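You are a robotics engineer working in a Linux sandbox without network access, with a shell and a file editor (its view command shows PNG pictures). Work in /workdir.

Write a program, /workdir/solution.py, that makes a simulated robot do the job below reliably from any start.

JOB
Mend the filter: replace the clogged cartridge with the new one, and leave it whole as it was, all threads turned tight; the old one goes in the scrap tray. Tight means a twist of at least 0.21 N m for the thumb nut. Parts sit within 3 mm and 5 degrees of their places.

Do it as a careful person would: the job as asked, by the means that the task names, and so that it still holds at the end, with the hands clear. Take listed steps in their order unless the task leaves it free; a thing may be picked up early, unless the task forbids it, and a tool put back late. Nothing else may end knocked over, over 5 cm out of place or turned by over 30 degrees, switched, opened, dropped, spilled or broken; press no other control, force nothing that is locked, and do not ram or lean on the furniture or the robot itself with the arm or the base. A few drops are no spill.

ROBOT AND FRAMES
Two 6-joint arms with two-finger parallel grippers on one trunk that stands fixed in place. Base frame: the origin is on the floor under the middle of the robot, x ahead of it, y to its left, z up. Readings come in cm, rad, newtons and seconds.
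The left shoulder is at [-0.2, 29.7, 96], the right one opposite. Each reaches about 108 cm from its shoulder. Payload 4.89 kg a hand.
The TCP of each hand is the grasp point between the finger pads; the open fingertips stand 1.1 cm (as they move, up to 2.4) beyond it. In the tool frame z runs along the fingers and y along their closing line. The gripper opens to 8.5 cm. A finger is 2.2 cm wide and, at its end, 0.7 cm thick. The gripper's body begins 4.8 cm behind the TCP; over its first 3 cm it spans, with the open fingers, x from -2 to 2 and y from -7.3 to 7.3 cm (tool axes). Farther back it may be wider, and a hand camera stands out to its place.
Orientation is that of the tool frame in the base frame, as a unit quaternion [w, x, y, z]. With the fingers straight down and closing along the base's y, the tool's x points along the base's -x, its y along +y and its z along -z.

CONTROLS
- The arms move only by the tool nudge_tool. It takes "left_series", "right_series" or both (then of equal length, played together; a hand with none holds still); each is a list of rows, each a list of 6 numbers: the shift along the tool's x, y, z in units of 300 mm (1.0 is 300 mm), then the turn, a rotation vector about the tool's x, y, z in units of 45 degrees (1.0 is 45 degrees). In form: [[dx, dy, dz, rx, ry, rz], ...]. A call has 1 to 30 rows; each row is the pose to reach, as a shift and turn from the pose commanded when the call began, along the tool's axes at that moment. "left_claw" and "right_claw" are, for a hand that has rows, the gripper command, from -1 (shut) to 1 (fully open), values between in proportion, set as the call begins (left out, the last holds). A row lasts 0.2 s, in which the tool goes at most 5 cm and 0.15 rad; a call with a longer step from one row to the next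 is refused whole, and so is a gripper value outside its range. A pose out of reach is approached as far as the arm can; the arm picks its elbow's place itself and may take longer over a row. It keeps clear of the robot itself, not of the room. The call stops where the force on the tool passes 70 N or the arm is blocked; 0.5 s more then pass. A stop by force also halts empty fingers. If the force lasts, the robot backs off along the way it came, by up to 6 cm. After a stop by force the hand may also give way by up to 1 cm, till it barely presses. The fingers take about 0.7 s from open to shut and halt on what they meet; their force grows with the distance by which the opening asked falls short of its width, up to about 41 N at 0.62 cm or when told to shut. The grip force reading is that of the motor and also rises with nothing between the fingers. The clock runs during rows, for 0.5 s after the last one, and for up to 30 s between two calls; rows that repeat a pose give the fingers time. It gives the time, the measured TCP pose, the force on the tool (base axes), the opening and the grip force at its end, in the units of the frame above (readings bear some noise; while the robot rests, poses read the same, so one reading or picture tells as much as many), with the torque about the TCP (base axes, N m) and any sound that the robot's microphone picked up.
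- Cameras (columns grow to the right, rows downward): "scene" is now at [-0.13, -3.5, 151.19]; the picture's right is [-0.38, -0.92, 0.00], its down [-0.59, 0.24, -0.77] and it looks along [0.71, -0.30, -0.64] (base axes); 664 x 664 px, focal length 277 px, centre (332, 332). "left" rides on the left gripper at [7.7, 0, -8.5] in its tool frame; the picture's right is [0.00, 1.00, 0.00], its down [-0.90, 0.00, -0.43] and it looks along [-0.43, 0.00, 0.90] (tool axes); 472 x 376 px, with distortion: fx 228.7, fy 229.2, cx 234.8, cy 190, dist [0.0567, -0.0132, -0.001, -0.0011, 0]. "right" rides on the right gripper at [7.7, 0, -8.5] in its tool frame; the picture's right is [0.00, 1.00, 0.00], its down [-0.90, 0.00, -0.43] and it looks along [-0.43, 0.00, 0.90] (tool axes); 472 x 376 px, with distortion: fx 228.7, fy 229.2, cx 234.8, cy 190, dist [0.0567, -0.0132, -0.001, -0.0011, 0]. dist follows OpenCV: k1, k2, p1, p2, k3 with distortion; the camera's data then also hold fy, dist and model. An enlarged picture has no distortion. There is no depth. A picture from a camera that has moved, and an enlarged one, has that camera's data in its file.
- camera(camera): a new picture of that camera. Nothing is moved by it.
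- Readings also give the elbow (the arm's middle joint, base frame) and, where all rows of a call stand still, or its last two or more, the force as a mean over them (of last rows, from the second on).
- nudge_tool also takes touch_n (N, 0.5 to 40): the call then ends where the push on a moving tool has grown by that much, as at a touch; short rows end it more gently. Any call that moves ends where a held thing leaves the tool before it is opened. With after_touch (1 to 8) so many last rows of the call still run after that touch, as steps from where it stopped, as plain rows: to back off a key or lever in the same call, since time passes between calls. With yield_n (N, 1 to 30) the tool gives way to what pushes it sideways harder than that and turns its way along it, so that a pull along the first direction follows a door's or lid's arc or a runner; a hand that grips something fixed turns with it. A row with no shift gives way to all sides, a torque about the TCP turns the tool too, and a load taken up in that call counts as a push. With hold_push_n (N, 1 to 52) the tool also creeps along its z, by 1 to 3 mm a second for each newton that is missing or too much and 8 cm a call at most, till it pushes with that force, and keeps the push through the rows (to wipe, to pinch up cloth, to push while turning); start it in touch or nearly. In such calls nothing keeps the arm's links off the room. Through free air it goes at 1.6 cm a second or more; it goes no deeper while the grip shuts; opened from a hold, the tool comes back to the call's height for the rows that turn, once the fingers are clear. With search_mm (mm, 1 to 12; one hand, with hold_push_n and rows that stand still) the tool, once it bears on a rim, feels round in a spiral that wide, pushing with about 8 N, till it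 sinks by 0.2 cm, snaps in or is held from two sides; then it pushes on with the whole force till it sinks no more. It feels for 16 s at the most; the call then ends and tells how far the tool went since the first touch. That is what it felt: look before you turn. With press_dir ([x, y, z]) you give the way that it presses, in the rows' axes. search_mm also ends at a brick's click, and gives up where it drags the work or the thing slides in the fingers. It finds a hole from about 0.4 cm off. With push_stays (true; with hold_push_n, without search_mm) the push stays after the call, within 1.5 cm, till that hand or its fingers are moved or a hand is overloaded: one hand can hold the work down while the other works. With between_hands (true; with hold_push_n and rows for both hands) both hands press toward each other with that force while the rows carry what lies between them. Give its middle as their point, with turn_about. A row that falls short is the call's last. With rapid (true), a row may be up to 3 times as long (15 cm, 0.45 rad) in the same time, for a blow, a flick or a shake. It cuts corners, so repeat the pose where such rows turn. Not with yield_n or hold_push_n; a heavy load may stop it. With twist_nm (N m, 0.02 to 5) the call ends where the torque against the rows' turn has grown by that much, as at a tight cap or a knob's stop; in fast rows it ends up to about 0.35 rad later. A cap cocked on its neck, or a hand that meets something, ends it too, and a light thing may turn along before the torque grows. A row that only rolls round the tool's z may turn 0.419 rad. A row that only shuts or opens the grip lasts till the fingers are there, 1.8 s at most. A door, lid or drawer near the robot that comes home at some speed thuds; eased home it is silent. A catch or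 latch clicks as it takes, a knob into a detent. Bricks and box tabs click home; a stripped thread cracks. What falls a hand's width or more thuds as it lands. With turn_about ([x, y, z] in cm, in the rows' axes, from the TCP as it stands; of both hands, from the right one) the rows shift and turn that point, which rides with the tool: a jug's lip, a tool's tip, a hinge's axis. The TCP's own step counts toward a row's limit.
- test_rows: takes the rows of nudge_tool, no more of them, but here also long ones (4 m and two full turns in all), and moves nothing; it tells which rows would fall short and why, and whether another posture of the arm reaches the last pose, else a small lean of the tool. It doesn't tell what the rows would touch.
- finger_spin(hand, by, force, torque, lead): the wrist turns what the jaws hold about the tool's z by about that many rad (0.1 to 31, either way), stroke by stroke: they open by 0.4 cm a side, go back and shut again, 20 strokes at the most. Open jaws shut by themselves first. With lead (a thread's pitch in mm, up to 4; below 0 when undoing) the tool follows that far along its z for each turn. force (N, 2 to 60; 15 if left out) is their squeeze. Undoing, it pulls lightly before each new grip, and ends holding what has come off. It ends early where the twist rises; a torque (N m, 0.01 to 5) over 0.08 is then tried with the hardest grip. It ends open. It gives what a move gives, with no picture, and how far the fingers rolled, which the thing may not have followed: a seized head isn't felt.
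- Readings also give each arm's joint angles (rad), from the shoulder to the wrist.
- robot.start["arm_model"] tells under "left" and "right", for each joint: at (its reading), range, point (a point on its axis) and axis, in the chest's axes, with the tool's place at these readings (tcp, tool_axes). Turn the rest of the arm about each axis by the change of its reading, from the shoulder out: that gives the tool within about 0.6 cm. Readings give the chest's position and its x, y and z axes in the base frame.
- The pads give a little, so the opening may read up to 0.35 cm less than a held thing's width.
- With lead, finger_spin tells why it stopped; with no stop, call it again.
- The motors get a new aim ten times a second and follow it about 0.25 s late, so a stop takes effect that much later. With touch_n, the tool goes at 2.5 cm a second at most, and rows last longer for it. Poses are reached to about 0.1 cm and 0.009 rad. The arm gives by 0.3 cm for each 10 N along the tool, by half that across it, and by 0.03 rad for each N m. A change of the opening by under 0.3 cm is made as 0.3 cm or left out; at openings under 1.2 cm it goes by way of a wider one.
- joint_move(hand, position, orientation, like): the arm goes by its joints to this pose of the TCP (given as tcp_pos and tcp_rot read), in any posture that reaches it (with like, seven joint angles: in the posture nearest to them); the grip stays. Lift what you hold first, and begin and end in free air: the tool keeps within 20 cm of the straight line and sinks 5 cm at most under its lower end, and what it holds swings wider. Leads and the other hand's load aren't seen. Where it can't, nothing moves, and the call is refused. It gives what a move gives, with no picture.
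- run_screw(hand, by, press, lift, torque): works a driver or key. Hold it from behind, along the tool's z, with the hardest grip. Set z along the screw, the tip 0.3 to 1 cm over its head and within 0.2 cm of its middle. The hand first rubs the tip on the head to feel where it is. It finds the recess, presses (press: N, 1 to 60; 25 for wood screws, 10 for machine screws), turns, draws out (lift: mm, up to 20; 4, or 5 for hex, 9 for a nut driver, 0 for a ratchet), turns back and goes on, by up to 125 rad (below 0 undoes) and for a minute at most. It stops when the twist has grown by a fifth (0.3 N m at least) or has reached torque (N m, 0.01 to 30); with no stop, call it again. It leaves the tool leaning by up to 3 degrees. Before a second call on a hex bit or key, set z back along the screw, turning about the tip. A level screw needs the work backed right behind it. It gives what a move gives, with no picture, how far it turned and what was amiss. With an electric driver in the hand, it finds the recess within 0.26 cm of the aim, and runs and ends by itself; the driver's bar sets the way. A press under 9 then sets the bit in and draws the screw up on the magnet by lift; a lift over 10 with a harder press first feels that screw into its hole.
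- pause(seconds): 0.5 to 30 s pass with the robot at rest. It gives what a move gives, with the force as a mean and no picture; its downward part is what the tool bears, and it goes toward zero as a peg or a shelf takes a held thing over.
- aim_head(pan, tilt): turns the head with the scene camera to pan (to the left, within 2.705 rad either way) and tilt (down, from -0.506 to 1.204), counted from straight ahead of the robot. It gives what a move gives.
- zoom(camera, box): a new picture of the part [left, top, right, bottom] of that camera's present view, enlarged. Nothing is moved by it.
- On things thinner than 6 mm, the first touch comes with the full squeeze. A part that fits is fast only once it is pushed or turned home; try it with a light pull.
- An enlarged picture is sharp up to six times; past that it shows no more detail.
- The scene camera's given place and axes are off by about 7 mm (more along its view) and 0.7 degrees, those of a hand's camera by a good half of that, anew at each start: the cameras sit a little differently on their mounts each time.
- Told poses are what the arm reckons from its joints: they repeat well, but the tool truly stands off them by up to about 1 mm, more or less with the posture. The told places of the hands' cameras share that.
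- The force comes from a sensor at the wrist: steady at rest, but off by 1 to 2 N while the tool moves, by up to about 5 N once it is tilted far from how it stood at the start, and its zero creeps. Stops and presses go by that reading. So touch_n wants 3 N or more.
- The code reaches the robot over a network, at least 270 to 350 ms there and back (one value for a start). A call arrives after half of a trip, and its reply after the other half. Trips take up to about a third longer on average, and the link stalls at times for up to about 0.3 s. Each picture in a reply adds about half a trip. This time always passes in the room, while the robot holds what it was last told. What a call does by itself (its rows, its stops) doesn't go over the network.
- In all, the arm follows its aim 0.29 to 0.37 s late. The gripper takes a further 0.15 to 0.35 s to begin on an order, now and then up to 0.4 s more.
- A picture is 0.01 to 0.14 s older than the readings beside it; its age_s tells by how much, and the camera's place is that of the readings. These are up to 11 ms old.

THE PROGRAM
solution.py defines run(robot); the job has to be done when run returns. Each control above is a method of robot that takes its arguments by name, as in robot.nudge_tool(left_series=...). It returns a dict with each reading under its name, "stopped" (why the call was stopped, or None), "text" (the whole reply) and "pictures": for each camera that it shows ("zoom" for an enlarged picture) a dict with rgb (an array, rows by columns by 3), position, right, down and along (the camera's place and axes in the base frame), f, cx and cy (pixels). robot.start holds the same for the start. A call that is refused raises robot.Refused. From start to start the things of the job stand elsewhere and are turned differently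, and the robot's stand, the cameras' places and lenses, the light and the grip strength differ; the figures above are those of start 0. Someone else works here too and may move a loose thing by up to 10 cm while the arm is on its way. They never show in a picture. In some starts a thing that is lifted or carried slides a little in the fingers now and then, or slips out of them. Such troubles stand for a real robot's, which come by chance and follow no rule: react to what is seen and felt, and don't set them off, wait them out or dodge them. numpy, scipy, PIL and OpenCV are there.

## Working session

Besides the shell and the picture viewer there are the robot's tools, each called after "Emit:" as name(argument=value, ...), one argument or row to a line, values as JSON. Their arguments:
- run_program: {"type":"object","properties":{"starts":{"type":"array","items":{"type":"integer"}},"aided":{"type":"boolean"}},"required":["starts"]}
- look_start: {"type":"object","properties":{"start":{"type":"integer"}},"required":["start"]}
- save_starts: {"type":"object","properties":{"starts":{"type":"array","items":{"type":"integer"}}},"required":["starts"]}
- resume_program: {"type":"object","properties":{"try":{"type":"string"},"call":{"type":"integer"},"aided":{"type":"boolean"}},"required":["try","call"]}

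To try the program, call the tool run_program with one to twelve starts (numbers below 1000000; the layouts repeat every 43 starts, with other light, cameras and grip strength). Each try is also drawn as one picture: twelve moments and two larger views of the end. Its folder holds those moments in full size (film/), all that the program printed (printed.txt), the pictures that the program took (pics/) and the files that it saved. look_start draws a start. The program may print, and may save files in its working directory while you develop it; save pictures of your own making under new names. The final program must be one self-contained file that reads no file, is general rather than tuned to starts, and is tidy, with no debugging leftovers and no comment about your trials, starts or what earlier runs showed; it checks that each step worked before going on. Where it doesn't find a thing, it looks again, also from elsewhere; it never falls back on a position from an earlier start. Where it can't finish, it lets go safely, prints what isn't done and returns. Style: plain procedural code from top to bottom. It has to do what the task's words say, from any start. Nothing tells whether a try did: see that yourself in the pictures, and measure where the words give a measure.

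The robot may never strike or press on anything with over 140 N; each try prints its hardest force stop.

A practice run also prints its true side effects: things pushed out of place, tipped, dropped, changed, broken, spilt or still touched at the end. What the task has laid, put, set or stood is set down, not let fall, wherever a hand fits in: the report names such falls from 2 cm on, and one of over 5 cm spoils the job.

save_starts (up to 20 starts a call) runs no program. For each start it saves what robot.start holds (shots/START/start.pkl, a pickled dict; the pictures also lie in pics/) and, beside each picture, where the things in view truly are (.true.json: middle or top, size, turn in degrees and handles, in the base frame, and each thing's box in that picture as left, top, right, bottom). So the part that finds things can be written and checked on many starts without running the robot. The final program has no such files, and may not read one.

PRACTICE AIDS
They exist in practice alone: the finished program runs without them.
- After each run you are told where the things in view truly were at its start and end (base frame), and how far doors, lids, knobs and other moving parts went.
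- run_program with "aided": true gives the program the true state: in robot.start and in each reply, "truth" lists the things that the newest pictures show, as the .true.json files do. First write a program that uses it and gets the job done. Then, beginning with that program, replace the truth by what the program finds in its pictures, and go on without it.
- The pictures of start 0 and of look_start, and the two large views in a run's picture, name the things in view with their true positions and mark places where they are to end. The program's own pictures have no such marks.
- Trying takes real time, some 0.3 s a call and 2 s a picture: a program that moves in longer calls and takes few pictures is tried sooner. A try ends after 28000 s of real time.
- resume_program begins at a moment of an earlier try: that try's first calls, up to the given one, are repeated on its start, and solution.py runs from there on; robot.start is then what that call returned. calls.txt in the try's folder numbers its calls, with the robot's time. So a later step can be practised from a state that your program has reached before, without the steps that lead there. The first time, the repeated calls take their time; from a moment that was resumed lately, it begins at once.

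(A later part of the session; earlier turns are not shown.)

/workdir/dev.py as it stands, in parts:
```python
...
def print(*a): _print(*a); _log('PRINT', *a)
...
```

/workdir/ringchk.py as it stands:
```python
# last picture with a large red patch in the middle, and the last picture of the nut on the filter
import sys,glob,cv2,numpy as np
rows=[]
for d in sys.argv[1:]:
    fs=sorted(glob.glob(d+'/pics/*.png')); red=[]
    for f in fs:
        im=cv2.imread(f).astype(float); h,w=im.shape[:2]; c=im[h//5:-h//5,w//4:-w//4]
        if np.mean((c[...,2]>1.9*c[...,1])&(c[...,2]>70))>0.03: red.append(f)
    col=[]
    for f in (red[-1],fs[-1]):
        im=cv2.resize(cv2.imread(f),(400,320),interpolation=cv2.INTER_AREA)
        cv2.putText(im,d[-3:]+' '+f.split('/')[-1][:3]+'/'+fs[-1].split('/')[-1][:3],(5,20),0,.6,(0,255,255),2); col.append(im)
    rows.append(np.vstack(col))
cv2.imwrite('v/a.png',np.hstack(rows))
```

Emit:
run_program(
  starts=[248,249,250,251,252,253,254,255,256,257,258,259],
  aided=false,
)

```text
start 248: the program ran to its end; ended at 680 s after 305 calls; force stops 0; side effects: none; picture: runs/036_start248/film.png
truly, at the start (base frame, cm): filter base middle [87.8, -25.4, 81.7], turned -112.0 degrees; new cartridge middle [85.3, -58.2, 78.5], turned -102.0 degrees; seal ring middle [87.8, -25.4, 85.3], turned -112.0 degrees; filter bowl middle [87.8, -25.4, 83.0], turned -112.0 degrees; thumb nut middle [87.8, -25.4, 89.0], turned -112.0 degrees; clogged cartridge middle [87.8, -25.4, 81.3], turned -112.0 degrees; scrap tray top [92.4, 4.9, 74.4], turned -103.0 degrees
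truly, at the end (base frame, cm): filter base middle [87.8, -25.4, 81.7], turned -112.0 degrees; new cartridge middle [87.8, -25.4, 81.3], turned -87.0 degrees; filter bowl middle [87.8, -25.4, 83.0], turned -112.0 degrees; thumb nut middle [87.8, -25.4, 89.0], turned 179.0 degrees; clogged cartridge middle [92.7, 4.9, 77.7], turned -97.0 degrees; scrap tray top [92.4, 4.9, 74.4], turned -103.0 degrees; cartridge board middle [87.4, -53.2, 75.0], turned -78.0 degrees; spares carton middle [112.8, -27.8, 118.5], turned -94.0 degrees
The thumb nut is tight at 0.28 N m.
The filter is mended.

start 249: the program ran to its end; ended at 749 s after 338 calls; force stops 0; side effects: none; picture: runs/036_start249/film.png
truly, at the start (base frame, cm): filter base middle [83.5, -18.3, 81.7], turned -55.0 degrees; new cartridge middle [79.1, -41.0, 76.3], turned -105.0 degrees; filter bowl middle [83.5, -18.3, 83.0], turned -55.0 degrees; thumb nut middle [83.5, -18.3, 89.0], turned -55.0 degrees; clogged cartridge middle [83.5, -18.3, 81.3], turned -55.0 degrees; scrap tray top [83.8, 12.7, 74.4], turned -85.0 degrees; scrap tray middle [83.8, 12.7, 75.7], turned -85.0 degrees
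truly, at the end (base frame, cm): filter base middle [83.4, -18.3, 81.7], turned -55.0 degrees; new cartridge middle [83.4, -18.3, 81.3], turned -60.0 degrees; filter bowl middle [83.4, -18.3, 83.0], turned -56.0 degrees; thumb nut middle [83.4, -18.3, 89.0], turned -83.0 degrees; clogged cartridge middle [83.9, 12.7, 77.7], turned -25.0 degrees; scrap tray top [83.8, 12.7, 74.4], turned -85.0 degrees; cartridge board middle [89.8, -43.9, 75.0], turned -102.0 degrees; spares carton middle [107.8, -17.8, 118.5], turned -94.0 degrees
Trouble: the thumb nut is no longer where it was; trying again.
The thumb nut is tight at 0.28 N m.
The filter is mended.

start 250: the program ran to its end; ended at 662 s after 298 calls; force stops 0; side effects: none; picture: runs/036_start250/film.png
truly, at the start (base frame, cm): filter base middle [81.4, -13.3, 81.7], turned -115.0 degrees; new cartridge middle [87.2, -51.9, 78.5], turned -17.0 degrees; filter bowl middle [81.4, -13.3, 83.0], turned -115.0 degrees; thumb nut middle [81.4, -13.3, 89.0], turned -115.0 degrees; clogged cartridge middle [81.4, -13.3, 81.3], turned -115.0 degrees; scrap tray top [87.9, 11.7, 74.4], turned -64.0 degrees
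truly, at the end (base frame, cm): filter base middle [81.4, -13.3, 81.7], turned -115.0 degrees; new cartridge middle [81.4, -13.3, 81.3], turned -1.0 degrees; filter bowl middle [81.4, -13.3, 83.0], turned -131.0 degrees; thumb nut middle [81.4, -13.3, 89.0], turned 164.0 degrees; clogged cartridge middle [88.2, 11.7, 77.7], turned -101.0 degrees; scrap tray top [87.9, 11.7, 74.4], turned -64.0 degrees; spares carton middle [107.8, -17.8, 118.5], turned -94.0 degrees; cartridge board middle [84.6, -48.1, 75.0], turned -62.0 degrees
The thumb nut is tight at 0.29 N m.
The filter is mended.

start 251: the program ran to its end; ended at 737 s after 332 calls; force stops 0; side effects: none; picture: runs/036_start251/film.png
truly, at the start (base frame, cm): filter base middle [85.9, -24.1, 81.7], turned -120.0 degrees; new cartridge middle [77.2, -51.0, 76.3], turned -83.0 degrees; seal ring middle [85.9, -24.1, 85.3], turned -120.0 degrees; filter bowl middle [85.9, -24.1, 83.0], turned -120.0 degrees; thumb nut middle [85.9, -24.1, 89.0], turned -120.0 degrees; clogged cartridge middle [85.9, -24.1, 81.3], turned -120.0 degrees; scrap tray top [91.6, 15.8, 74.4], turned -114.0 degrees
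truly, at the end (base frame, cm): filter base middle [85.8, -24.1, 81.7], turned -137.0 degrees; new cartridge middle [85.7, -24.0, 81.3], turned 58.0 degrees; seal ring middle [85.8, -24.0, 85.3], turned -137.0 degrees; filter bowl middle [85.8, -24.0, 83.0], turned -137.0 degrees; thumb nut middle [85.8, -24.1, 89.0], turned 145.0 degrees; clogged cartridge middle [92.2, 16.0, 77.7], turned -90.0 degrees; scrap tray top [91.6, 15.8, 74.4], turned -114.0 degrees; cartridge board middle [89.1, -46.2, 75.0], turned -91.0 degrees
The thumb nut is tight at 0.33 N m.
The filter is mended.

start 252: the program ran to its end; ended at 687 s after 299 calls; force stops 0; side effects: none; picture: runs/036_start252/film.png
truly, at the start (base frame, cm): filter base middle [80.3, -24.3, 81.7], turned -108.0 degrees; new cartridge middle [82.3, -54.8, 78.5], turned -42.0 degrees; filter bowl middle [80.3, -24.3, 83.0], turned -108.0 degrees; thumb nut middle [80.3, -24.3, 89.0], turned -108.0 degrees; clogged cartridge middle [80.3, -24.3, 81.3], turned -108.0 degrees; scrap tray top [79.9, 5.8, 74.4], turned -80.0 degrees
truly, at the end (base frame, cm): filter base middle [80.3, -24.3, 81.7], turned -108.0 degrees; new cartridge middle [80.2, -24.3, 81.3], turned -28.0 degrees; filter bowl middle [80.2, -24.3, 83.0], turned -107.0 degrees; thumb nut middle [80.3, -24.3, 89.0], turned -177.0 degrees; clogged cartridge middle [80.1, 5.8, 77.7], turned -78.0 degrees; scrap tray top [79.9, 5.8, 74.4], turned -80.0 degrees; cartridge board middle [79.1, -57.1, 75.0], turned -119.0 degrees; spares carton middle [102.8, -22.8, 118.5], turned -94.0 degrees
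The thumb nut is tight at 0.28 N m.
The filter is mended.

start 253: the program ran to its end; ended at 814 s after 362 calls; force stops 0; side effects: none; picture: runs/036_start253/film.png
truly, at the start (base frame, cm): filter base middle [81.7, -10.1, 81.7], turned -64.0 degrees; new cartridge middle [85.2, -49.4, 78.5], turned -22.0 degrees; seal ring middle [81.7, -10.1, 85.3], turned -64.0 degrees; filter bowl middle [81.7, -10.1, 83.0], turned -64.0 degrees; thumb nut middle [81.7, -10.1, 89.0], turned -64.0 degrees; clogged cartridge middle [81.7, -10.1, 81.3], turned -64.0 degrees; scrap tray top [80.0, 7.9, 74.4], turned -96.0 degrees; cartridge board middle [80.9, -52.0, 75.0], turned -97.0 degrees; scrap tray middle [80.0, 7.9, 75.7], turned -96.0 degrees
truly, at the end (base frame, cm): filter base middle [81.7, -10.1, 81.7], turned -64.0 degrees; new cartridge middle [81.7, -10.2, 81.3], turned -8.0 degrees; filter bowl middle [81.7, -10.2, 83.0], turned -155.0 degrees; thumb nut middle [81.7, -10.1, 89.0], turned 77.0 degrees; clogged cartridge middle [80.1, 7.9, 77.7], turned -49.0 degrees; scrap tray top [80.0, 7.9, 74.4], turned -96.0 degrees; spares carton middle [107.8, -17.8, 118.5], turned -94.0 degrees
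Trouble: the bowl is no longer where it was; trying again.
Trouble: the bowl has slid in the fingers; trying again.
Trouble: the thumb nut is no longer where it was; trying again.
Trouble: the thumb nut slipped out of the fingers; trying again.
The thumb nut is tight at 0.27 N m.
The filter is mended.

start 254: the program ran to its end; ended at 728 s after 330 calls; force stops 0; side effects: none; picture: runs/036_start254/film.png
truly, at the start (base frame, cm): filter base middle [90.4, -39.0, 81.7], turned -91.0 degrees; new cartridge middle [79.8, -57.3, 76.3], turned 105.0 degrees; seal ring middle [90.4, -39.0, 85.3], turned -91.0 degrees; filter bowl middle [90.4, -39.0, 83.0], turned -91.0 degrees; thumb nut middle [90.4, -39.0, 89.0], turned -91.0 degrees; clogged cartridge middle [90.4, -39.0, 81.3], turned -91.0 degrees; scrap tray top [87.6, 0.2, 74.4], turned -81.0 degrees
truly, at the end (base frame, cm): filter base middle [90.4, -39.0, 81.7], turned -91.0 degrees; new cartridge middle [90.5, -39.0, 81.3], turned -120.0 degrees; filter bowl middle [90.4, -39.0, 83.0], turned -90.0 degrees; thumb nut middle [90.4, -39.0, 89.0], turned -149.0 degrees; clogged cartridge middle [86.7, -0.3, 77.7], turned -76.0 degrees; scrap tray top [87.6, 0.2, 74.4], turned -81.0 degrees; cartridge board middle [89.7, -52.8, 75.0], turned -86.0 degrees
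Trouble: the seal ring is no longer where it was; trying again.
The thumb nut is tight at 0.33 N m.
The filter is mended.

start 255: the program ran to its end; ended at 673 s after 293 calls; force stops 0; side effects: none; picture: runs/036_start255/film.png
truly, at the start (base frame, cm): filter base middle [87.5, -21.0, 81.7], turned -124.0 degrees; new cartridge middle [80.2, -54.5, 77.8], turned -30.0 degrees; seal ring middle [87.5, -21.0, 85.3], turned -124.0 degrees; filter bowl middle [87.5, -21.0, 83.0], turned -124.0 degrees; thumb nut middle [87.5, -21.0, 89.0], turned -124.0 degrees; clogged cartridge middle [87.5, -21.0, 81.3], turned -124.0 degrees; scrap tray top [89.6, 9.4, 74.4], turned -91.0 degrees
truly, at the end (base frame, cm): filter base middle [87.5, -21.0, 81.7], turned -124.0 degrees; new cartridge middle [87.5, -21.0, 81.3], turned -13.0 degrees; filter bowl middle [87.5, -21.0, 83.0], turned -124.0 degrees; thumb nut middle [87.5, -21.0, 89.0], turned 164.0 degrees; clogged cartridge middle [90.0, 9.6, 77.7], turned -94.0 degrees; scrap tray top [89.6, 9.4, 74.4], turned -91.0 degrees; cartridge board middle [89.1, -50.1, 75.0], turned -102.0 degrees; spares carton middle [112.8, -22.8, 118.5], turned -94.0 degrees
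The thumb nut is tight at 0.27 N m.
The filter is mended.

start 256: the program ran to its end; ended at 799 s after 359 calls; force stops 0; side effects: none; picture: runs/036_start256/film.png
truly, at the start (base frame, cm): filter base middle [82.3, -31.2, 81.7], turned -55.0 degrees; new cartridge middle [81.2, -57.3, 76.3], turned -26.0 degrees; seal ring middle [82.3, -31.2, 85.3], turned -55.0 degrees; filter bowl middle [82.3, -31.2, 83.0], turned -55.0 degrees; thumb nut middle [82.3, -31.2, 89.0], turned -55.0 degrees; clogged cartridge middle [82.3, -31.2, 81.3], turned -55.0 degrees; scrap tray top [81.1, 4.8, 74.4], turned -84.0 degrees; scrap tray middle [81.1, 4.8, 75.7], turned -84.0 degrees
truly, at the end (base frame, cm): filter base middle [82.4, -31.2, 81.7], turned -55.0 degrees; new cartridge middle [82.4, -31.2, 81.3], turned -106.0 degrees; seal ring middle [82.4, -31.2, 85.3], turned -54.0 degrees; filter bowl middle [82.4, -31.3, 83.0], turned -64.0 degrees; thumb nut middle [82.4, -31.2, 89.0], turned -120.0 degrees; clogged cartridge middle [81.4, 4.8, 77.7], turned -25.0 degrees; scrap tray top [81.1, 4.8, 74.4], turned -84.0 degrees; cartridge board middle [88.0, -49.6, 75.0], turned -120.0 degrees
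Trouble: the bowl slipped out of the fingers; trying again.
Trouble: the thumb nut is no longer where it was; trying again.
The thumb nut is tight at 0.33 N m.
The filter is mended.

start 257: the program ran to its end; ended at 784 s after 347 calls; force stops 0; side effects: none; picture: runs/036_start257/film.png
truly, at the start (base frame, cm): filter base middle [81.5, -24.5, 81.7], turned -112.0 degrees; new cartridge middle [88.8, -36.4, 76.4], turned 3.0 degrees; seal ring middle [81.5, -24.5, 85.3], turned -112.0 degrees; filter bowl middle [81.5, -24.5, 83.0], turned -112.0 degrees; thumb nut middle [81.5, -24.5, 89.0], turned -112.0 degrees; clogged cartridge middle [81.5, -24.5, 81.3], turned -112.0 degrees; scrap tray top [89.3, 15.5, 74.4], turned -89.0 degrees
truly, at the end (base frame, cm): filter base middle [81.5, -24.5, 81.7], turned -112.0 degrees; new cartridge middle [81.5, -24.5, 81.3], turned 172.0 degrees; seal ring middle [81.5, -24.5, 85.3], turned -105.0 degrees; filter bowl middle [81.5, -24.6, 83.0], turned -107.0 degrees; thumb nut middle [81.5, -24.5, 89.0], turned 171.0 degrees; clogged cartridge middle [89.8, 15.8, 77.7], turned -100.0 degrees; scrap tray top [89.3, 15.5, 74.4], turned -89.0 degrees; cartridge board middle [82.0, -48.1, 75.0], turned -79.0 degrees
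Trouble: the old cartridge slipped out of the fingers; trying again.
The thumb nut is tight at 0.28 N m.
The filter is mended.

start 258: the program ran to its end; ended at 739 s after 340 calls; force stops 0; side effects: none; picture: runs/036_start258/film.png
truly, at the start (base frame, cm): filter base middle [79.9, -26.8, 81.7], turned -105.0 degrees; new cartridge middle [78.1, -55.9, 78.5], turned 3.0 degrees; seal ring middle [79.9, -26.8, 85.3], turned -105.0 degrees; filter bowl middle [79.9, -26.8, 83.0], turned -105.0 degrees; thumb nut middle [79.9, -26.8, 89.0], turned -105.0 degrees; clogged cartridge middle [79.9, -26.8, 81.3], turned -105.0 degrees; scrap tray top [85.3, 4.5, 74.4], turned -110.0 degrees; cartridge board middle [73.9, -57.4, 75.0], turned -91.0 degrees
truly, at the end (base frame, cm): filter base middle [79.9, -26.8, 81.7], turned -105.0 degrees; new cartridge middle [79.9, -26.7, 81.3], turned 18.0 degrees; seal ring middle [79.9, -26.7, 85.3], turned -105.0 degrees; filter bowl middle [79.9, -26.7, 83.0], turned -105.0 degrees; thumb nut middle [79.9, -26.8, 89.0], turned 138.0 degrees; clogged cartridge middle [85.5, 4.6, 77.7], turned -90.0 degrees; scrap tray top [85.3, 4.5, 74.4], turned -110.0 degrees; cartridge board middle [73.9, -57.4, 75.0], turned -91.0 degrees; spares carton middle [102.8, -27.8, 118.5], turned -94.0 degrees
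Trouble: the thumb nut slipped out of the fingers; trying again.
Trouble: the thumb nut is no longer where it was; trying again.
The thumb nut is tight at 0.29 N m.
The filter is mended.

start 259: the program ran to its end; ended at 682 s after 296 calls; force stops 0; side effects: none; picture: runs/036_start259/film.png
truly, at the start (base frame, cm): filter base middle [81.9, -18.5, 81.7], turned -96.0 degrees; new cartridge middle [79.6, -51.1, 78.5], turned 127.0 degrees; filter bowl middle [81.9, -18.5, 83.0], turned -96.0 degrees; thumb nut middle [81.9, -18.5, 89.0], turned -96.0 degrees; clogged cartridge middle [81.9, -18.5, 81.3], turned -96.0 degrees; scrap tray top [87.1, 14.1, 74.4], turned -100.0 degrees
truly, at the end (base frame, cm): filter base middle [81.8, -18.4, 81.7], turned -96.0 degrees; new cartridge middle [81.9, -18.4, 81.3], turned 142.0 degrees; filter bowl middle [81.8, -18.4, 83.0], turned -110.0 degrees; thumb nut middle [81.8, -18.4, 89.0], turned -167.0 degrees; clogged cartridge middle [87.6, 14.3, 77.7], turned -81.0 degrees; scrap tray top [87.1, 14.1, 74.4], turned -100.0 degrees; cartridge board middle [83.6, -48.0, 75.0], turned -88.0 degrees; spares carton middle [107.8, -17.8, 118.5], turned -94.0 degrees
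The thumb nut is tight at 0.27 N m.
The filter is mended.
```

```bash
cd /workdir && python ringchk.py runs/036_start24[89] runs/036_start25? && cat basemv.py && cat runs/036_start251/printed.txt && ls runs/036_start251 && wc -l runs/036_start251/calls.txt
```

```text
# how the base moved over each logged run
import sys,glob; from dv import *
for d in sorted(glob.glob(sys.argv[1])):
    V=loadrun(d); last=None; ev=[]
    for k,e in enumerate(V):
        t=e['truth'].get('filter base')
        if not t: continue
        cur=np.array([*t['centre'][:2],t['yaw']])
        if last is None: last=first=cur
        if np.linalg.norm((cur-last)[:2])>0.15 or abs(cur[2]-last[2])>1: ev.append('t%.0f %s'%(e['clock'],(cur-last).round(1))); last=cur
    print(d[5:],(cur-first).round(1),*ev)
The thumb nut is tight at 0.33 N m.
The filter is mended.
calls.txt
film
film.png
pics
printed.txt
solution.py
332 runs/036_start251/calls.txt
```

View /workdir/runs/036_start251/film.png

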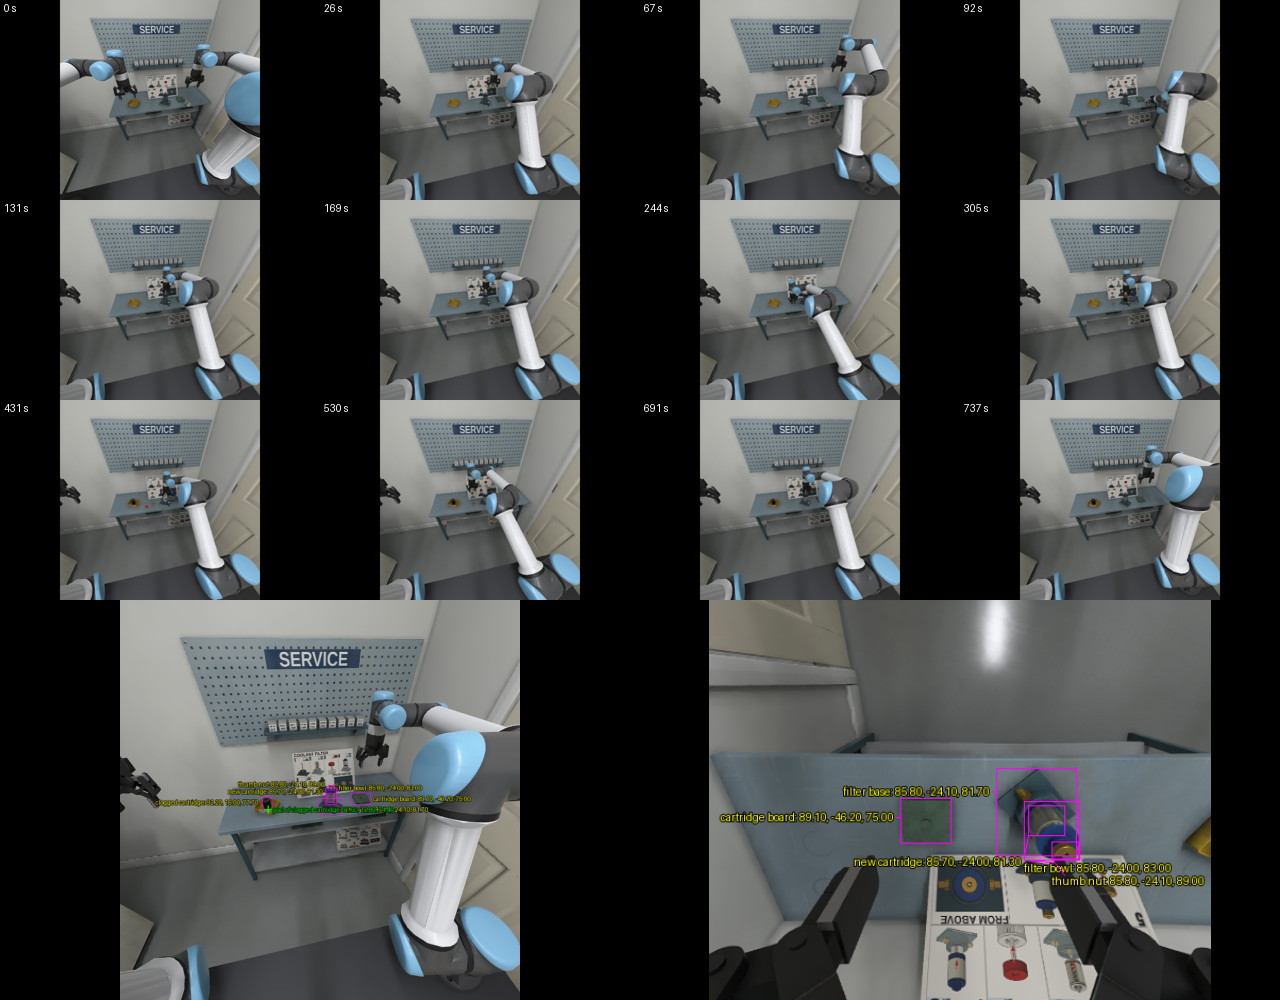

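```bash
cd /workdir && cat src/i_task.py
```

```text
# ---------------------------------------------------------------- taking and setting down

def approach(position, axes):
    """The last centimetres to a pose, in stages so that each takes out the error of the one before."""
    for back in (0.8, 0.0):
        if move(position - back * axes[:, 2], axes, 0.45, touch=6):
            shift(-3 * axes[:, 2])
            raise Trouble('the fingers met something on the way in')
    if np.linalg.norm(tool_pose()[0] - position) > 0.08:
        move(position, axes)


def close_on(name, width):
    set_opening(0)
    if abs(opening_now() - width + 0.1) > 0.45:
        set_opening(width + 2)
        raise Trouble(f'the fingers did not close on the {name}')


def is_on_rod(name):
    return flat_distance(middle_of(name, *pose_of(name)), S.foot) < 2


def take(hand):
    """Checks that the part is still there, grips it and lifts it clear."""
    name = hand.grip.name
    part, (top, axis), on_rod = PARTS[name], pose_of(name), is_on_rod(name)
    position, axes = hand_pose(hand.grip, top, axis, hand.spin)
    back = max(4.0, (S.bench + ROD_TOP + 3.5 - position[2]) / -axes[2, 2] if on_rod else 0)
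    travel(within_reach(position - back * axes[:, 2], axes), axes, hand.opening)
    view = look(top - axis * part.height * 0.3, 4.5 + 0.1 * part.height)
    if name in S.stack:
        if not fit_filter(view, 0.8):
            refind_filter()
            raise Trouble('the filter has moved')
        top, axis = pose_of(name)
    else:
        forget(name)
        view.things = round_things(name)
        guesses = top, top + best_shift([view], part, top, axis, grid(*np.eye(3)[:2], 0.8, 0.08))
        fits = [fit_rims([view], part, guess, axis, [0.15, 0.15, 0.04, 0.015, 0.015, 0.015]) for guess in guesses]
        top, axis, share = max(fits, key=lambda fit: fit[2])
        if share < share_needed() - 0.06:
            raise Trouble(f'the {name} is no longer where it was')
    approach(*hand_pose(hand.grip, top, axis, hand.spin))
    close_on(name, hand.grip.width)
    lift(hand.grip, S.bench + ROD_TOP + 1.5 - lowest_point(name, top, axis) if on_rod else 2.5)


def lift(grip, height):
    """Lifts what the fingers have closed on, and puts it back if it is caught."""
    S.held, start = Record(**vars(grip)), tool_pose()
    if grip.name in S.stack:
        S.stack.remove(grip.name)
    if shift(max(height, 1) * UP, 0.5, touch=12):
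        move(*start, 0.5, touch=6)
        let_go()
        raise Trouble(f'the {grip.name} is caught on something')


def let_go():
    grip, S.held = S.held, None
    position, axes = tool_pose()
    S.places[grip.name] = position + axes @ grip.top
    set_opening(grip.width + 1.1)


def set_down(landings):
    """Lowers the held part onto the best of the landings until it rests there, and lets go."""
    name = S.held.name
    check_hold()
    landing = best_landing(S.held, landings)
    if landing is None:
        raise Trouble(f'there is no place for the {name}')
    position, axes = hand_pose(S.held, landing.top, landing.axis, landing.hand.spin)
    raised = lowest_point(name, landing.top, landing.axis) > S.bench + 0.4
    travel(position + (4.2 if raised else 2.3) * UP, axes)
    measured = check_hold()
    position, axes = hand_pose(S.held, landing.top, landing.axis, landing.hand.spin)
    early = move(position + 0.6 * UP, axes, 0.4, touch=4)
    touched = early or any(move(position - depth * UP, axes, 0.12, touch=3.5) for depth in (1.1, 2.6))
    if early and measured or not touched:
        S.blocked_spots.append(landing.top)
        shift(3 * UP)
        raise Trouble(f'the {name} did not meet the bench where it should')
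    let_go()
    if abs(landing.axis[2]) == 1:
        S.poses[name] = right_way_up(name, np.append(S.places[name][:2], landing.top[2] - HOVER), landing.axis)
    set_opening(landing.hand.opening)
    shift(-4 * axes[:, 2])


def push_out(position, axes, stroke):
    """Pushes a part along the bench with the shut fingers."""
    set_opening(0)
    travel(within_reach(position - 4 * axes[:, 2], axes), axes)
    forget_round(position, 15)
    approach(position, axes)
    shift(stroke, 0.3, touch=8)
    move(tool_pose()[0] - 0.5 * unit(stroke) - 4 * axes[:, 2], axes, 0.5, touch=15)


def in_tray(name):
    top, axis = pose_of(name)
    inside = max(box_gaps(middle_of(name, top, axis)[None], TRAY_SIZE, *S.tray)[:2]) < -2
    return inside and lowest_point(name, top, axis) < S.bench + 0.8


def make_room(name):
    """Moves a neighbour away, or else pushes the part out, or else takes the top part off the filter."""
    place = middle_of(name, *pose_of(name))
    for other in sorted(S.poses, key=lambda other: flat_distance(S.poses[other][0], place)):
        if other != name and flat_distance(S.poses[other][0], place) < 14:
            landings = bench_landings(other, place)
            hand = plan_transfer(other, landings)
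            if hand is not None:
                take(hand)
                return set_down(landings)
    if name in S.poses:
        push = plan_push(name)
        if push is not None:
            return push_out(*push)
        if S.stack and flat_distance(place, S.foot) < 16:
            upper = S.stack[-1]
            return unscrew() if upper == 'thumb nut' else transfer(upper, bench_landings(upper, place))
        forget(name)
    raise Trouble(f'the hand cannot get at the {name}')


def transfer(name, landings):
    """Moves the part to the best of the landings, or first makes room for the hand."""
    if S.held is None:
        hand = plan_transfer(name, landings)
        if hand is None:
            return make_room(name)
        take(hand)
    set_down(landings if S.held.name == name else bench_landings(S.held.name))


def stand_ready(name):
    """Sees to it that the part stands on the bench where a hand from above can take it."""
    for _ in range(7):
        locate_parts()
        if name in S.poses and S.poses[name][1][2] > 0.9 and not is_on_rod(name) and straight_hand(name) is not None:
            return
        transfer(name, bench_landings(name))
    raise Trouble(f'the {name} could not be stood up')


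# ---------------------------------------------------------------- the steps of the job

def reach_for_nut(roll):
    """Brings the open fingers round the nut on the rod, with the wrist at that roll."""
    if not fit_filter(look_at_filter('thumb nut'), 1.5):
        refind_filter()
        raise Trouble('the filter has moved')
    position = pose_of('thumb nut')[0] + 0.9 * UP
    roll_hand(roll - S.reply['right_joint angles'][6], opening=5.0)
    approach(position, swing(tool_pose()[1][:, 2], -UP) @ tool_pose()[1])


def loosen():
    """Breaks the nut loose, under a light press so that the base doesn't turn along."""
    close_on('thumb nut', 3.2)
    roll_hand(0, 0.2)
    roll_hand(-0.6)
    set_opening(4.0)
    roll_hand(0.6, -0.2)


def unscrew():
    """Undoes the nut stroke by stroke until a light pull lifts it, and keeps it in the fingers."""
    name, stroke = 'thumb nut', 5.6
    reach_for_nut(stroke / 2)
    loosen()
    for _ in range(16):
        close_on(name, 3.2)
        rise = min(LEAD * stroke / (2 * np.pi), THREAD_LENGTH + 0.1 - S.nut_rise)
        if roll_hand(-stroke, -rise):
            raise Trouble('the hand was stopped while undoing the nut')
        S.nut_rise += rise
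        if S.nut_rise > THREAD_LENGTH - 0.2:
            before = force_now()[2]
            roll_hand(0, -0.3)
            if force_now()[2] > before - 2.5:
                return lift(straight_grip(name), 2.0)
            roll_hand(0, 0.3)
        set_opening(4.0)
        roll_hand(stroke)
    raise Trouble('the nut does not come off')


def remove_nut():
    locate_parts()
    if 'thumb nut' in S.stack:
        unscrew()
    stand_ready('thumb nut')


def scrap_old_cartridge():
    name = 'old cartridge'
    for _ in range(6):
        locate_parts()
        if name in S.poses and S.tray is not None and in_tray(name):
            return
        find_tray()
        floor = np.append(S.tray[:2], S.bench + 0.4)
        spots = [floor, floor + 1.2 * unit((S.shoulder - floor) * [1, 1, 0])]
        transfer(name, landings_on(name, spots) + landings_on(name, free_spots(name), 22))
        if name in S.poses:
            forget(name)
    raise Trouble('the old cartridge did not get into the tray')


def check_scrap():
    """Looks afresh whether the old cartridge is in the tray, and puts it back if it isn't."""
    if 'old cartridge' in S.poses:
        forget('old cartridge')
    scrap_old_cartridge()


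def check_straight_hold():
    grip = S.held
    if not check_hold() or grip.axis[2] > -np.cos(0.25) or abs(grip.top[0]) > 0.9 or not -0.5 < grip.top[2] < 1.7:
        raise Trouble(f'the {grip.name} has slid in the fingers')


def lower_onto_rod():
    """Brings the held part over the rod, lowers it to its seat by feel and lets go."""
    name, S.nut_rise = S.held.name, THREAD_LENGTH
    seat, entry = seat_height(name), ROD_TOP + PARTS[name].height

    def over(height, side=0.0):
        return hand_pose(S.held, S.foot + [0, side, height], UP)

    def height_now():
        position, axes = tool_pose()
        return (position + axes @ S.held.top)[2] - S.bench

    position, axes = over(entry + 1.8, np.copysign(9, tool_pose()[0][1] - S.foot[1]))
    travel(within_reach(position, axes), axes)
    if not fit_filter(look(S.foot + 9 * UP, 8), 1.5):
        refind_filter()
        raise Trouble('the filter has moved')
    check_straight_hold()
    move(*over(entry + 1.5), 2.0)
    check_straight_hold()
    stages = [entry + 0.9, entry + 0.3]
    if name == 'bowl':
        stages += [ROD_TOP + 2.7, ROD_TOP + 2.1]
    if name != 'thumb nut':
        stages.append(seat + 0.8)
    touched = any(move(*over(height), 0.3, touch=5) for height in stages)
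    for touch in (4, 7, 10):
        if touched:
            shift(np.clip(0.015 * force_now() * [1, 1, 0], -0.1, 0.1))
        touched = shift((seat - 0.6 - height_now()) * UP, 0.12, touch=touch)
        if height_now() < seat + 0.3:
            break
    else:
        check_hold()
    error = height_now() - seat
    if error > 0.3 or not touched:
        shift((entry + 1.5 - height_now()) * UP, 0.5, touch=15)
        raise Trouble(f'the {name} stopped {error:.1f} cm over its seat')
    let_go()
    S.stack.append(name)
    shift(max(3, S.bench + ROD_TOP + 3.5 - tool_pose()[0][2]) * UP)


def check_seat(name):
    view = look_at_filter(name)
    fit_filter(view, 0.8)
    error = seat_error(view, name)
    if error is None or error > 0.25 + THREAD_LENGTH * (name == 'thumb nut'):
        S.stack.remove(name)
        raise Trouble(f'the {name} is not seated')


def install(name):
    """Puts the part on the rod, after any that belong under it, and checks by eye that each sits there."""
    for _ in range(8):
        locate_parts()
        if name in S.stack:
            return
        due = ASSEMBLY[len(S.stack)]
        stand_ready(due)
        if due == ASSEMBLY[len(S.stack)]:
            take(straight_hand(due))
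            lower_onto_rod()
            check_seat(due)
    raise Trouble(f'the {name} did not get onto the rod')


def final_twist():
    """Turns the nut on in small steps. Returns the twist that it bore, as a median since readings chatter."""
    set_opening(4.0)
    roll_hand(-1.0 - S.reply['right_joint angles'][6])
    zero = S.reply['right_wrist_torque'][2]
    close_on('thumb nut', 3.2)
    twists, borne = [0.0] * 4, 0.0
    while len(twists) < 36 and borne < 0.27:
        roll_hand(0.04)
        twists.append(S.reply['right_wrist_torque'][2] - zero)
        borne = max(borne, np.median(twists[-5:]))
    return borne


def tighten():
    """Runs the nut down stroke by stroke, turns it tight and checks by eye that it is down."""
    name, stroke, twist = 'thumb nut', 5.6, 0.0
    install(name)
    reach_for_nut(-stroke / 2)
    for _ in range(14):
        close_on(name, 3.2)
        sink = min(LEAD * stroke / (2 * np.pi), S.nut_rise)
        stopped = roll_hand(stroke, sink, twist_nm=0.12)
        S.nut_rise -= sink
        if stopped:
            twist = final_twist()
        set_opening(4.0)
        if twist > 0.24:
            break
        roll_hand(-stroke / 2 - S.reply['right_joint angles'][6])
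    set_opening(6.0)
    shift(4 * UP)
    error = seat_error(look_at_filter(name), name)
    if error is None:
        S.stack.remove(name)
        raise Trouble('the nut is not on the rod')
    S.nut_rise = max(error, 0)
    if twist <= 0.24 or error > 0.25:
        raise Trouble(f'the nut stands {error:.1f} cm high at a twist of {twist:.2f} N m')
    print(f'The thumb nut is tight at {twist:.2f} N m.')


def back_off():
    """Opens the empty hand a little and takes it up and clear."""
    if S.held is None and S.leaflet is not None:
        set_opening(min(opening_now() + 1.2, 8.5))
        position, axes = tool_pose()
        if position[2] < S.bench + ROD_TOP + 3:
            shift(-3.5 * axes[:, 2], 0.5, touch=15)


def persist(step, *arguments):
    """Does a step, and starts it again after a trouble, each time with more variety in views and grips."""
    for tries in range(TRIES):
        S.tries = tries
        try:
            if tries:
                back_off()
            return step(*arguments)
        except Trouble as trouble:
            if tries == TRIES - 1:
                raise
            print(f'Trouble: {trouble}; trying again.')


def clear_hands():
    """Raises both hands, and takes the left one aside."""
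    for hand in ('left', 'right'):
        position, axes = tool_pose(hand)
        move(np.append(position[:2], max(position[2], S.bench + 40)), axes, hand=hand)
    move(np.array([48, 42, S.bench + 44]), DOWN, hand='left')


def withdraw():
    """Sets down what is still in the fingers and takes the hand away from the work."""
    if S.held is not None:
        set_down(bench_landings(S.held.name))
    if S.leaflet is not None:
        back_off()
        travel(within_reach(np.array([S.front - 4, S.foot[1] - 15, S.bench + 36]), DOWN), DOWN, 8.5)


def run(robot):
    S.robot, S.reply = robot, robot.start
    picture, (position, axes) = robot.start['pictures']['right'], tool_pose()
    S.camera = Record(eye=(np.array(picture['position']) - position) @ axes,
                      axes=np.array([picture['right'], picture['down'], picture['along']]) @ axes,
                      f=picture['f'], middle=np.array([picture['cx'], picture['cy']]), size=picture['rgb'].shape[1::-1])
    S.shoulder = np.array(robot.start['chest position']) + robot.start['arm_model']['right']['point'][0]
    S.mount, S.bench, S.base_yaw, S.nut_rise = np.zeros(6), 74.0, 0.0, 0.0
    S.foot = S.front = S.end = S.leaflet = S.tray = S.board = S.held = None
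    S.stack = ['old cartridge'] + ASSEMBLY[1:]
    S.poses, S.places, S.blocked_spots, S.random = {}, {}, [], np.random.default_rng(0)
    steps = [('clear the view', clear_hands),
             ('survey the bench', survey),
             ('stand the new cartridge ready', stand_ready, 'new cartridge'),
             ('take off the thumb nut', remove_nut),
             ('take off the bowl', stand_ready, 'bowl'),
             ('take off the seal ring', stand_ready, 'seal ring'),
             ('put the old cartridge in the tray', scrap_old_cartridge),
             ('fit the new cartridge', install, 'new cartridge'),
             ('fit the seal ring', install, 'seal ring'),
             ('fit the bowl', install, 'bowl'),
             ('fit and tighten the thumb nut', tighten),
             ('see that the old cartridge is still in the tray', check_scrap)]
    for number, (_, step, *arguments) in enumerate(steps):
        try:
            persist(step, *arguments)
        except Trouble as trouble:
            print(f'Giving up: {trouble}. Not done: ' + '; '.join(left[0] for left in steps[number:]) + '.')
            break
    else:
        print('The filter is mended.')
    try:
        persist(withdraw)
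    except Trouble as trouble:
        print(f'The hand could not withdraw: {trouble}.')
```

```bash
cd /workdir && tail -50 runs/036_start251/calls.txt | cut -c1-260; echo
```

```text
283 651.6 s nudge_tool
284 655.0 s nudge_tool
285 657.0 s nudge_tool
286 659.7 s nudge_tool
287 661.7 s nudge_tool
288 663.3 s nudge_tool
289 664.9 s nudge_tool
290 666.4 s nudge_tool
291 668.0 s nudge_tool
292 669.6 s nudge_tool
293 671.2 s nudge_tool
294 672.8 s nudge_tool
295 674.4 s nudge_tool
296 675.9 s nudge_tool
297 677.5 s nudge_tool
298 679.1 s nudge_tool
299 680.6 s nudge_tool
300 683.0 s nudge_tool
301 684.6 s nudge_tool
302 686.1 s nudge_tool
303 687.7 s nudge_tool
304 689.2 s nudge_tool
305 690.8 s nudge_tool
306 692.4 s nudge_tool
307 693.9 s nudge_tool
308 695.5 s nudge_tool
309 697.0 s nudge_tool
310 698.6 s nudge_tool
311 700.3 s nudge_tool
312 701.8 s nudge_tool
313 703.4 s nudge_tool
314 705.0 s nudge_tool
315 706.6 s nudge_tool
316 710.2 s nudge_tool
317 712.1 s nudge_tool
318 714.1 s nudge_tool
319 715.7 s nudge_tool
320 716.1 s zoom
321 719.5 s nudge_tool
322 719.8 s zoom
323 721.9 s nudge_tool
324 722.3 s zoom
325 724.6 s nudge_tool
326 725.0 s zoom
327 727.2 s nudge_tool
328 727.5 s zoom
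329 730.4 s nudge_tool
330 730.8 s zoom
331 733.2 s nudge_tool
332 736.8 s nudge_tool
```

View /workdir/v/a.png

```text
read_image /workdir/v/a.png failed: ret.returncode=1, ret.stderr=b'convert: the picture is 4800x640 pixels; each side may be at most 4096\n'
```

```bash
cd /workdir && cat ringchk.py; python - <<'E'
from PIL import Image
im=Image.open('v/a.png'); w,h=im.size
out=Image.new('RGB',(w//3,h*3))
for i in range(3): out.paste(im.crop((i*w//3,0,(i+1)*w//3,h)),(0,i*h))
out.save('v/ring036.png'); print(out.size)
E
cat dev.py; sed -n '/^def roll_hand/,/^def /p' src/g_move.py
```

```text
# last picture with a large red patch in the middle, and the last picture of the nut on the filter
import sys,glob,cv2,numpy as np
rows=[]
for d in sys.argv[1:]:
    fs=sorted(glob.glob(d+'/pics/*.png')); red=[]
    for f in fs:
        im=cv2.imread(f).astype(float); h,w=im.shape[:2]; c=im[h//5:-h//5,w//4:-w//4]
        if np.mean((c[...,2]>1.9*c[...,1])&(c[...,2]>70))>0.03: red.append(f)
    col=[]
    for f in (red[-1],fs[-1]):
        im=cv2.resize(cv2.imread(f),(400,320),interpolation=cv2.INTER_AREA)
        cv2.putText(im,d[-3:]+' '+f.split('/')[-1][:3]+'/'+fs[-1].split('/')[-1][:3],(5,20),0,.6,(0,255,255),2); col.append(im)
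    rows.append(np.vstack(col))
cv2.imwrite('v/a.png',np.hstack(rows))
(1600, 1920)


# ---- dev logging
import pickle, time, functools
np.set_printoptions(precision=2, suppress=True, linewidth=200)
DROPS, DROP_CM, SEED = 0, 70, 0
DEV = Record(depth=0, views=[], truth={}, n=0)
TRUE = {'thumb nut': 'thumb nut', 'bowl': 'filter bowl', 'seal ring': 'seal ring', 'old cartridge': 'clogged cartridge', 'new cartridge': 'new cartridge'}
def _short(a):
    if isinstance(a, np.ndarray): return np.array2string(a) if a.size <= 6 else 'arr'
    if isinstance(a, float): return '%.2f' % a
    if isinstance(a, (tuple, list)): return '(' + ','.join(_short(x) for x in a[:4]) + ')' if len(a) < 8 else '[%d]' % len(a)
    if isinstance(a, Record): return '{' + ' '.join(k + '=' + _short(v) for k, v in vars(a).items()) + '}' if not hasattr(a, 'tones') else 'view%d' % a.n
    return str(a)[:60]
_print = print; _LOG = open('log.txt', 'w')
def _log(*a): _print('%6.1f' % S.reply['clock'], ' ' * DEV.depth, *a, flush=True, file=_LOG)
def print(*a): _print(*a); _log('PRINT', *a)
def _trace(name, before=True):
    f = globals()[name]
    def g(*a, **k):
        t = time.process_time()
        if before: _log('>', name, *[_short(x) for x in a])
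        DEV.depth += before
        try: r = f(*a, **k)
        finally: DEV.depth -= before
        if not before or r is not None: _log('=', name, *([_short(x) for x in a if isinstance(x, str)] if not before else []), _short(r), '%.1fs' % (time.process_time() - t))
        return r
    globals()[name] = g
for _n in 'survey calibrate refind_filter look_closely push_out make_room search find_tray take locate lift set_down transfer stand_ready unscrew lower_onto_rod install final_twist tighten back_off withdraw'.split(): _trace(_n)
for _n in 'fit_mount seat_error plan_transfer plan_push fit_box'.split(): _trace(_n, False)
_fit_rims = fit_rims
def fit_rims(views, shape, top, axis, *a, **k):
    r = _fit_rims(views, shape, top, axis, *a, **k)
    DEV.share = r[2]
    for v in views: DEV.views[v.n]['fits'].append((vars(shape), r[0], r[1], r[2]))
    return r
_make_view = make_view
def make_view(p):
    v = _make_view(p); v.n = len(DEV.views)
    DEV.views.append(dict(pic={k: x for k, x in p.items() if k != 'rgb'}, png=cv2.imencode('.png', p['rgb'])[1], fits=[], clock=S.reply['clock'], tool=tool_pose(), opening=opening_now(),
        state={k: (dict(x) if k in ('poses', 'places') else list(x) if k == 'stack' else Record(**vars(x)) if k == 'held' and x else x) for k, x in vars(S).items() if k not in ('robot', 'reply', 'random')}, truth=dict(DEV.last)))
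    return v
def _true(name):
    t = DEV.last.get(name)
    return 'true %s tilt %s' % (t['centre'], t['tilt']) if t else ''
_check_hold = check_hold
def check_hold():
    a, b = S.held.top.copy(), S.held.axis.copy()
    try: return _check_hold()
    finally:
        p, R = tool_pose()
        _log('hold view%d' % (len(DEV.views) - 1), S.held.name, S.held.top, 'd', S.held.top - a, 'tilt', np.degrees(S.held.axis[:2]), 'd%.1f' % np.degrees(angle_between(b, S.held.axis)), 'share %.2f w %.2f' % (DEV.share, opening_now()), p + R @ (S.held.top - S.held.axis * PARTS[S.held.name].height / 2), _true(TRUE[S.held.name]))
_fit_filter = fit_filter
def fit_filter(view, reach):
    a = S.foot; r = _fit_filter(view, reach)
    _log('filter view%d' % view.n, r, S.foot, 'd', (S.foot - a)[:2], 'share %.2f' % DEV.share, _true('filter base')); return r
_fit_part = fit_part
def fit_part(views, name):
    r = _fit_part(views, name)
    fits = sorted((f[3] for f in DEV.views[views[0].n]['fits']), reverse=True)
    _log('part views', [v.n for v in views], name, r and r[0] - r[1] * PARTS[name].height / 2, r and r[1], np.array(fits[:5]), _true(TRUE[name])); return r
_move = move
def move(position, axes, step=4.0, hand='right', opening=None, touch=None):
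    if S.held is not None and not touch: _log('carry', position, axes[:, 2])
    d = np.linalg.norm(position - tool_pose()[0])
    if DROPS and S.held is not None and not touch and d > 2 and DEV.drops < DROPS and DEV.rng.random() < d / DROP_CM * (2 if max(position[2], tool_pose()[0][2]) > 88 else .5):
        DEV.drops += 1; poses = poses_between(tool_pose(), (position, axes), 0.8); k = DEV.rng.integers(len(poses))
        held = S.held; _move(*poses[max(0, k - 4)], step); S.held = None
        p0, R0 = tool_pose(); ps = poses_between((p0, R0), poses[min(len(poses) - 1, k + 4)], step)
        _send([[*(p - p0) @ R0, *Rotation.from_matrix(R0.T @ r).as_rotvec()] for p, r in ps] + [], 'right', held.width + 1.0)
        _log('DEVDROP', held.name, tool_pose()[0] - S.foot); set_opening(0); S.held = held; lose_hold()
    return _move(position, axes, step, hand, opening, touch)
_send = send
def send(rows, hand='right', opening=None, **k):
    try: return _send(rows, hand, opening, **k)
    finally:
        r = S.reply
        if r['stopped'] or k or 'sound' in r['text'] or 'thud' in r['text'] or DEV.verbose:
            extra = [l.replace('(right hand): ','')[:60] for l in r['text'].split('\n') if not l.startswith(('left_', 'right_', 'chest', 'head', 'clock', 'right joints', 'left joints'))]
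            _log('send', len(rows), k, tool_pose()[0], 'F', force_now(), 'Tz', r['right_wrist_torque'][2], 'w', opening_now(), extra or '')
DEV.verbose = False
DEV.twist = None
_roll_hand = roll_hand
def roll_hand(angle, sink=0.0, **k):
    r = _roll_hand(angle, sink, **k)
    if angle == 0.04 or 'twist_nm' in k:
        t = {x['name']: x.get('yaw') for x in S.reply.get('truth', []) if 'centre' in x}
        _log('TW', angle, S.reply['right_wrist_torque'][2], S.reply['right_joint angles'][6], t.get('thumb nut'), t.get('filter base'), opening_now())
    return r
class _Robot:
    def __init__(self, r): self.r = r
    def __getattr__(self, n):
        f = getattr(self.r, n)
        if n != 'zoom': return f
        def g(**k):
            r = f(**k); DEV.last = {t['name']: t for t in r.get('truth', []) if 'centre' in t}; return r
        return g
_run = run
def run(robot):
    DEV.last = {}; DEV.drops = 0; DEV.rng = np.random.default_rng(int(robot.start['pictures']['right']['rgb'].sum()) + SEED)
    try: _run(_Robot(robot))
    finally:
        _log('state', {k: _short(getattr(S, k)) for k in ('bench', 'front', 'end', 'leaflet', 'tray', 'board', 'base_yaw', 'mount')}, 'cpu %.0f' % time.process_time())
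        pickle.dump(DEV.views, open('views.pkl', 'wb'))
def roll_hand(angle, sink=0.0, **limits):
    """Rolls the hand about its own axis and lets it sink along it."""
    count = int(abs(angle) / 0.4) + 1
    rows = [[0, 0, sink * k / count, 0, 0, angle * k / count] for k in range(1, count + 1)]
    return send(rows + rows[-1:] * 2, **limits)


def ways_between(start, end):
```

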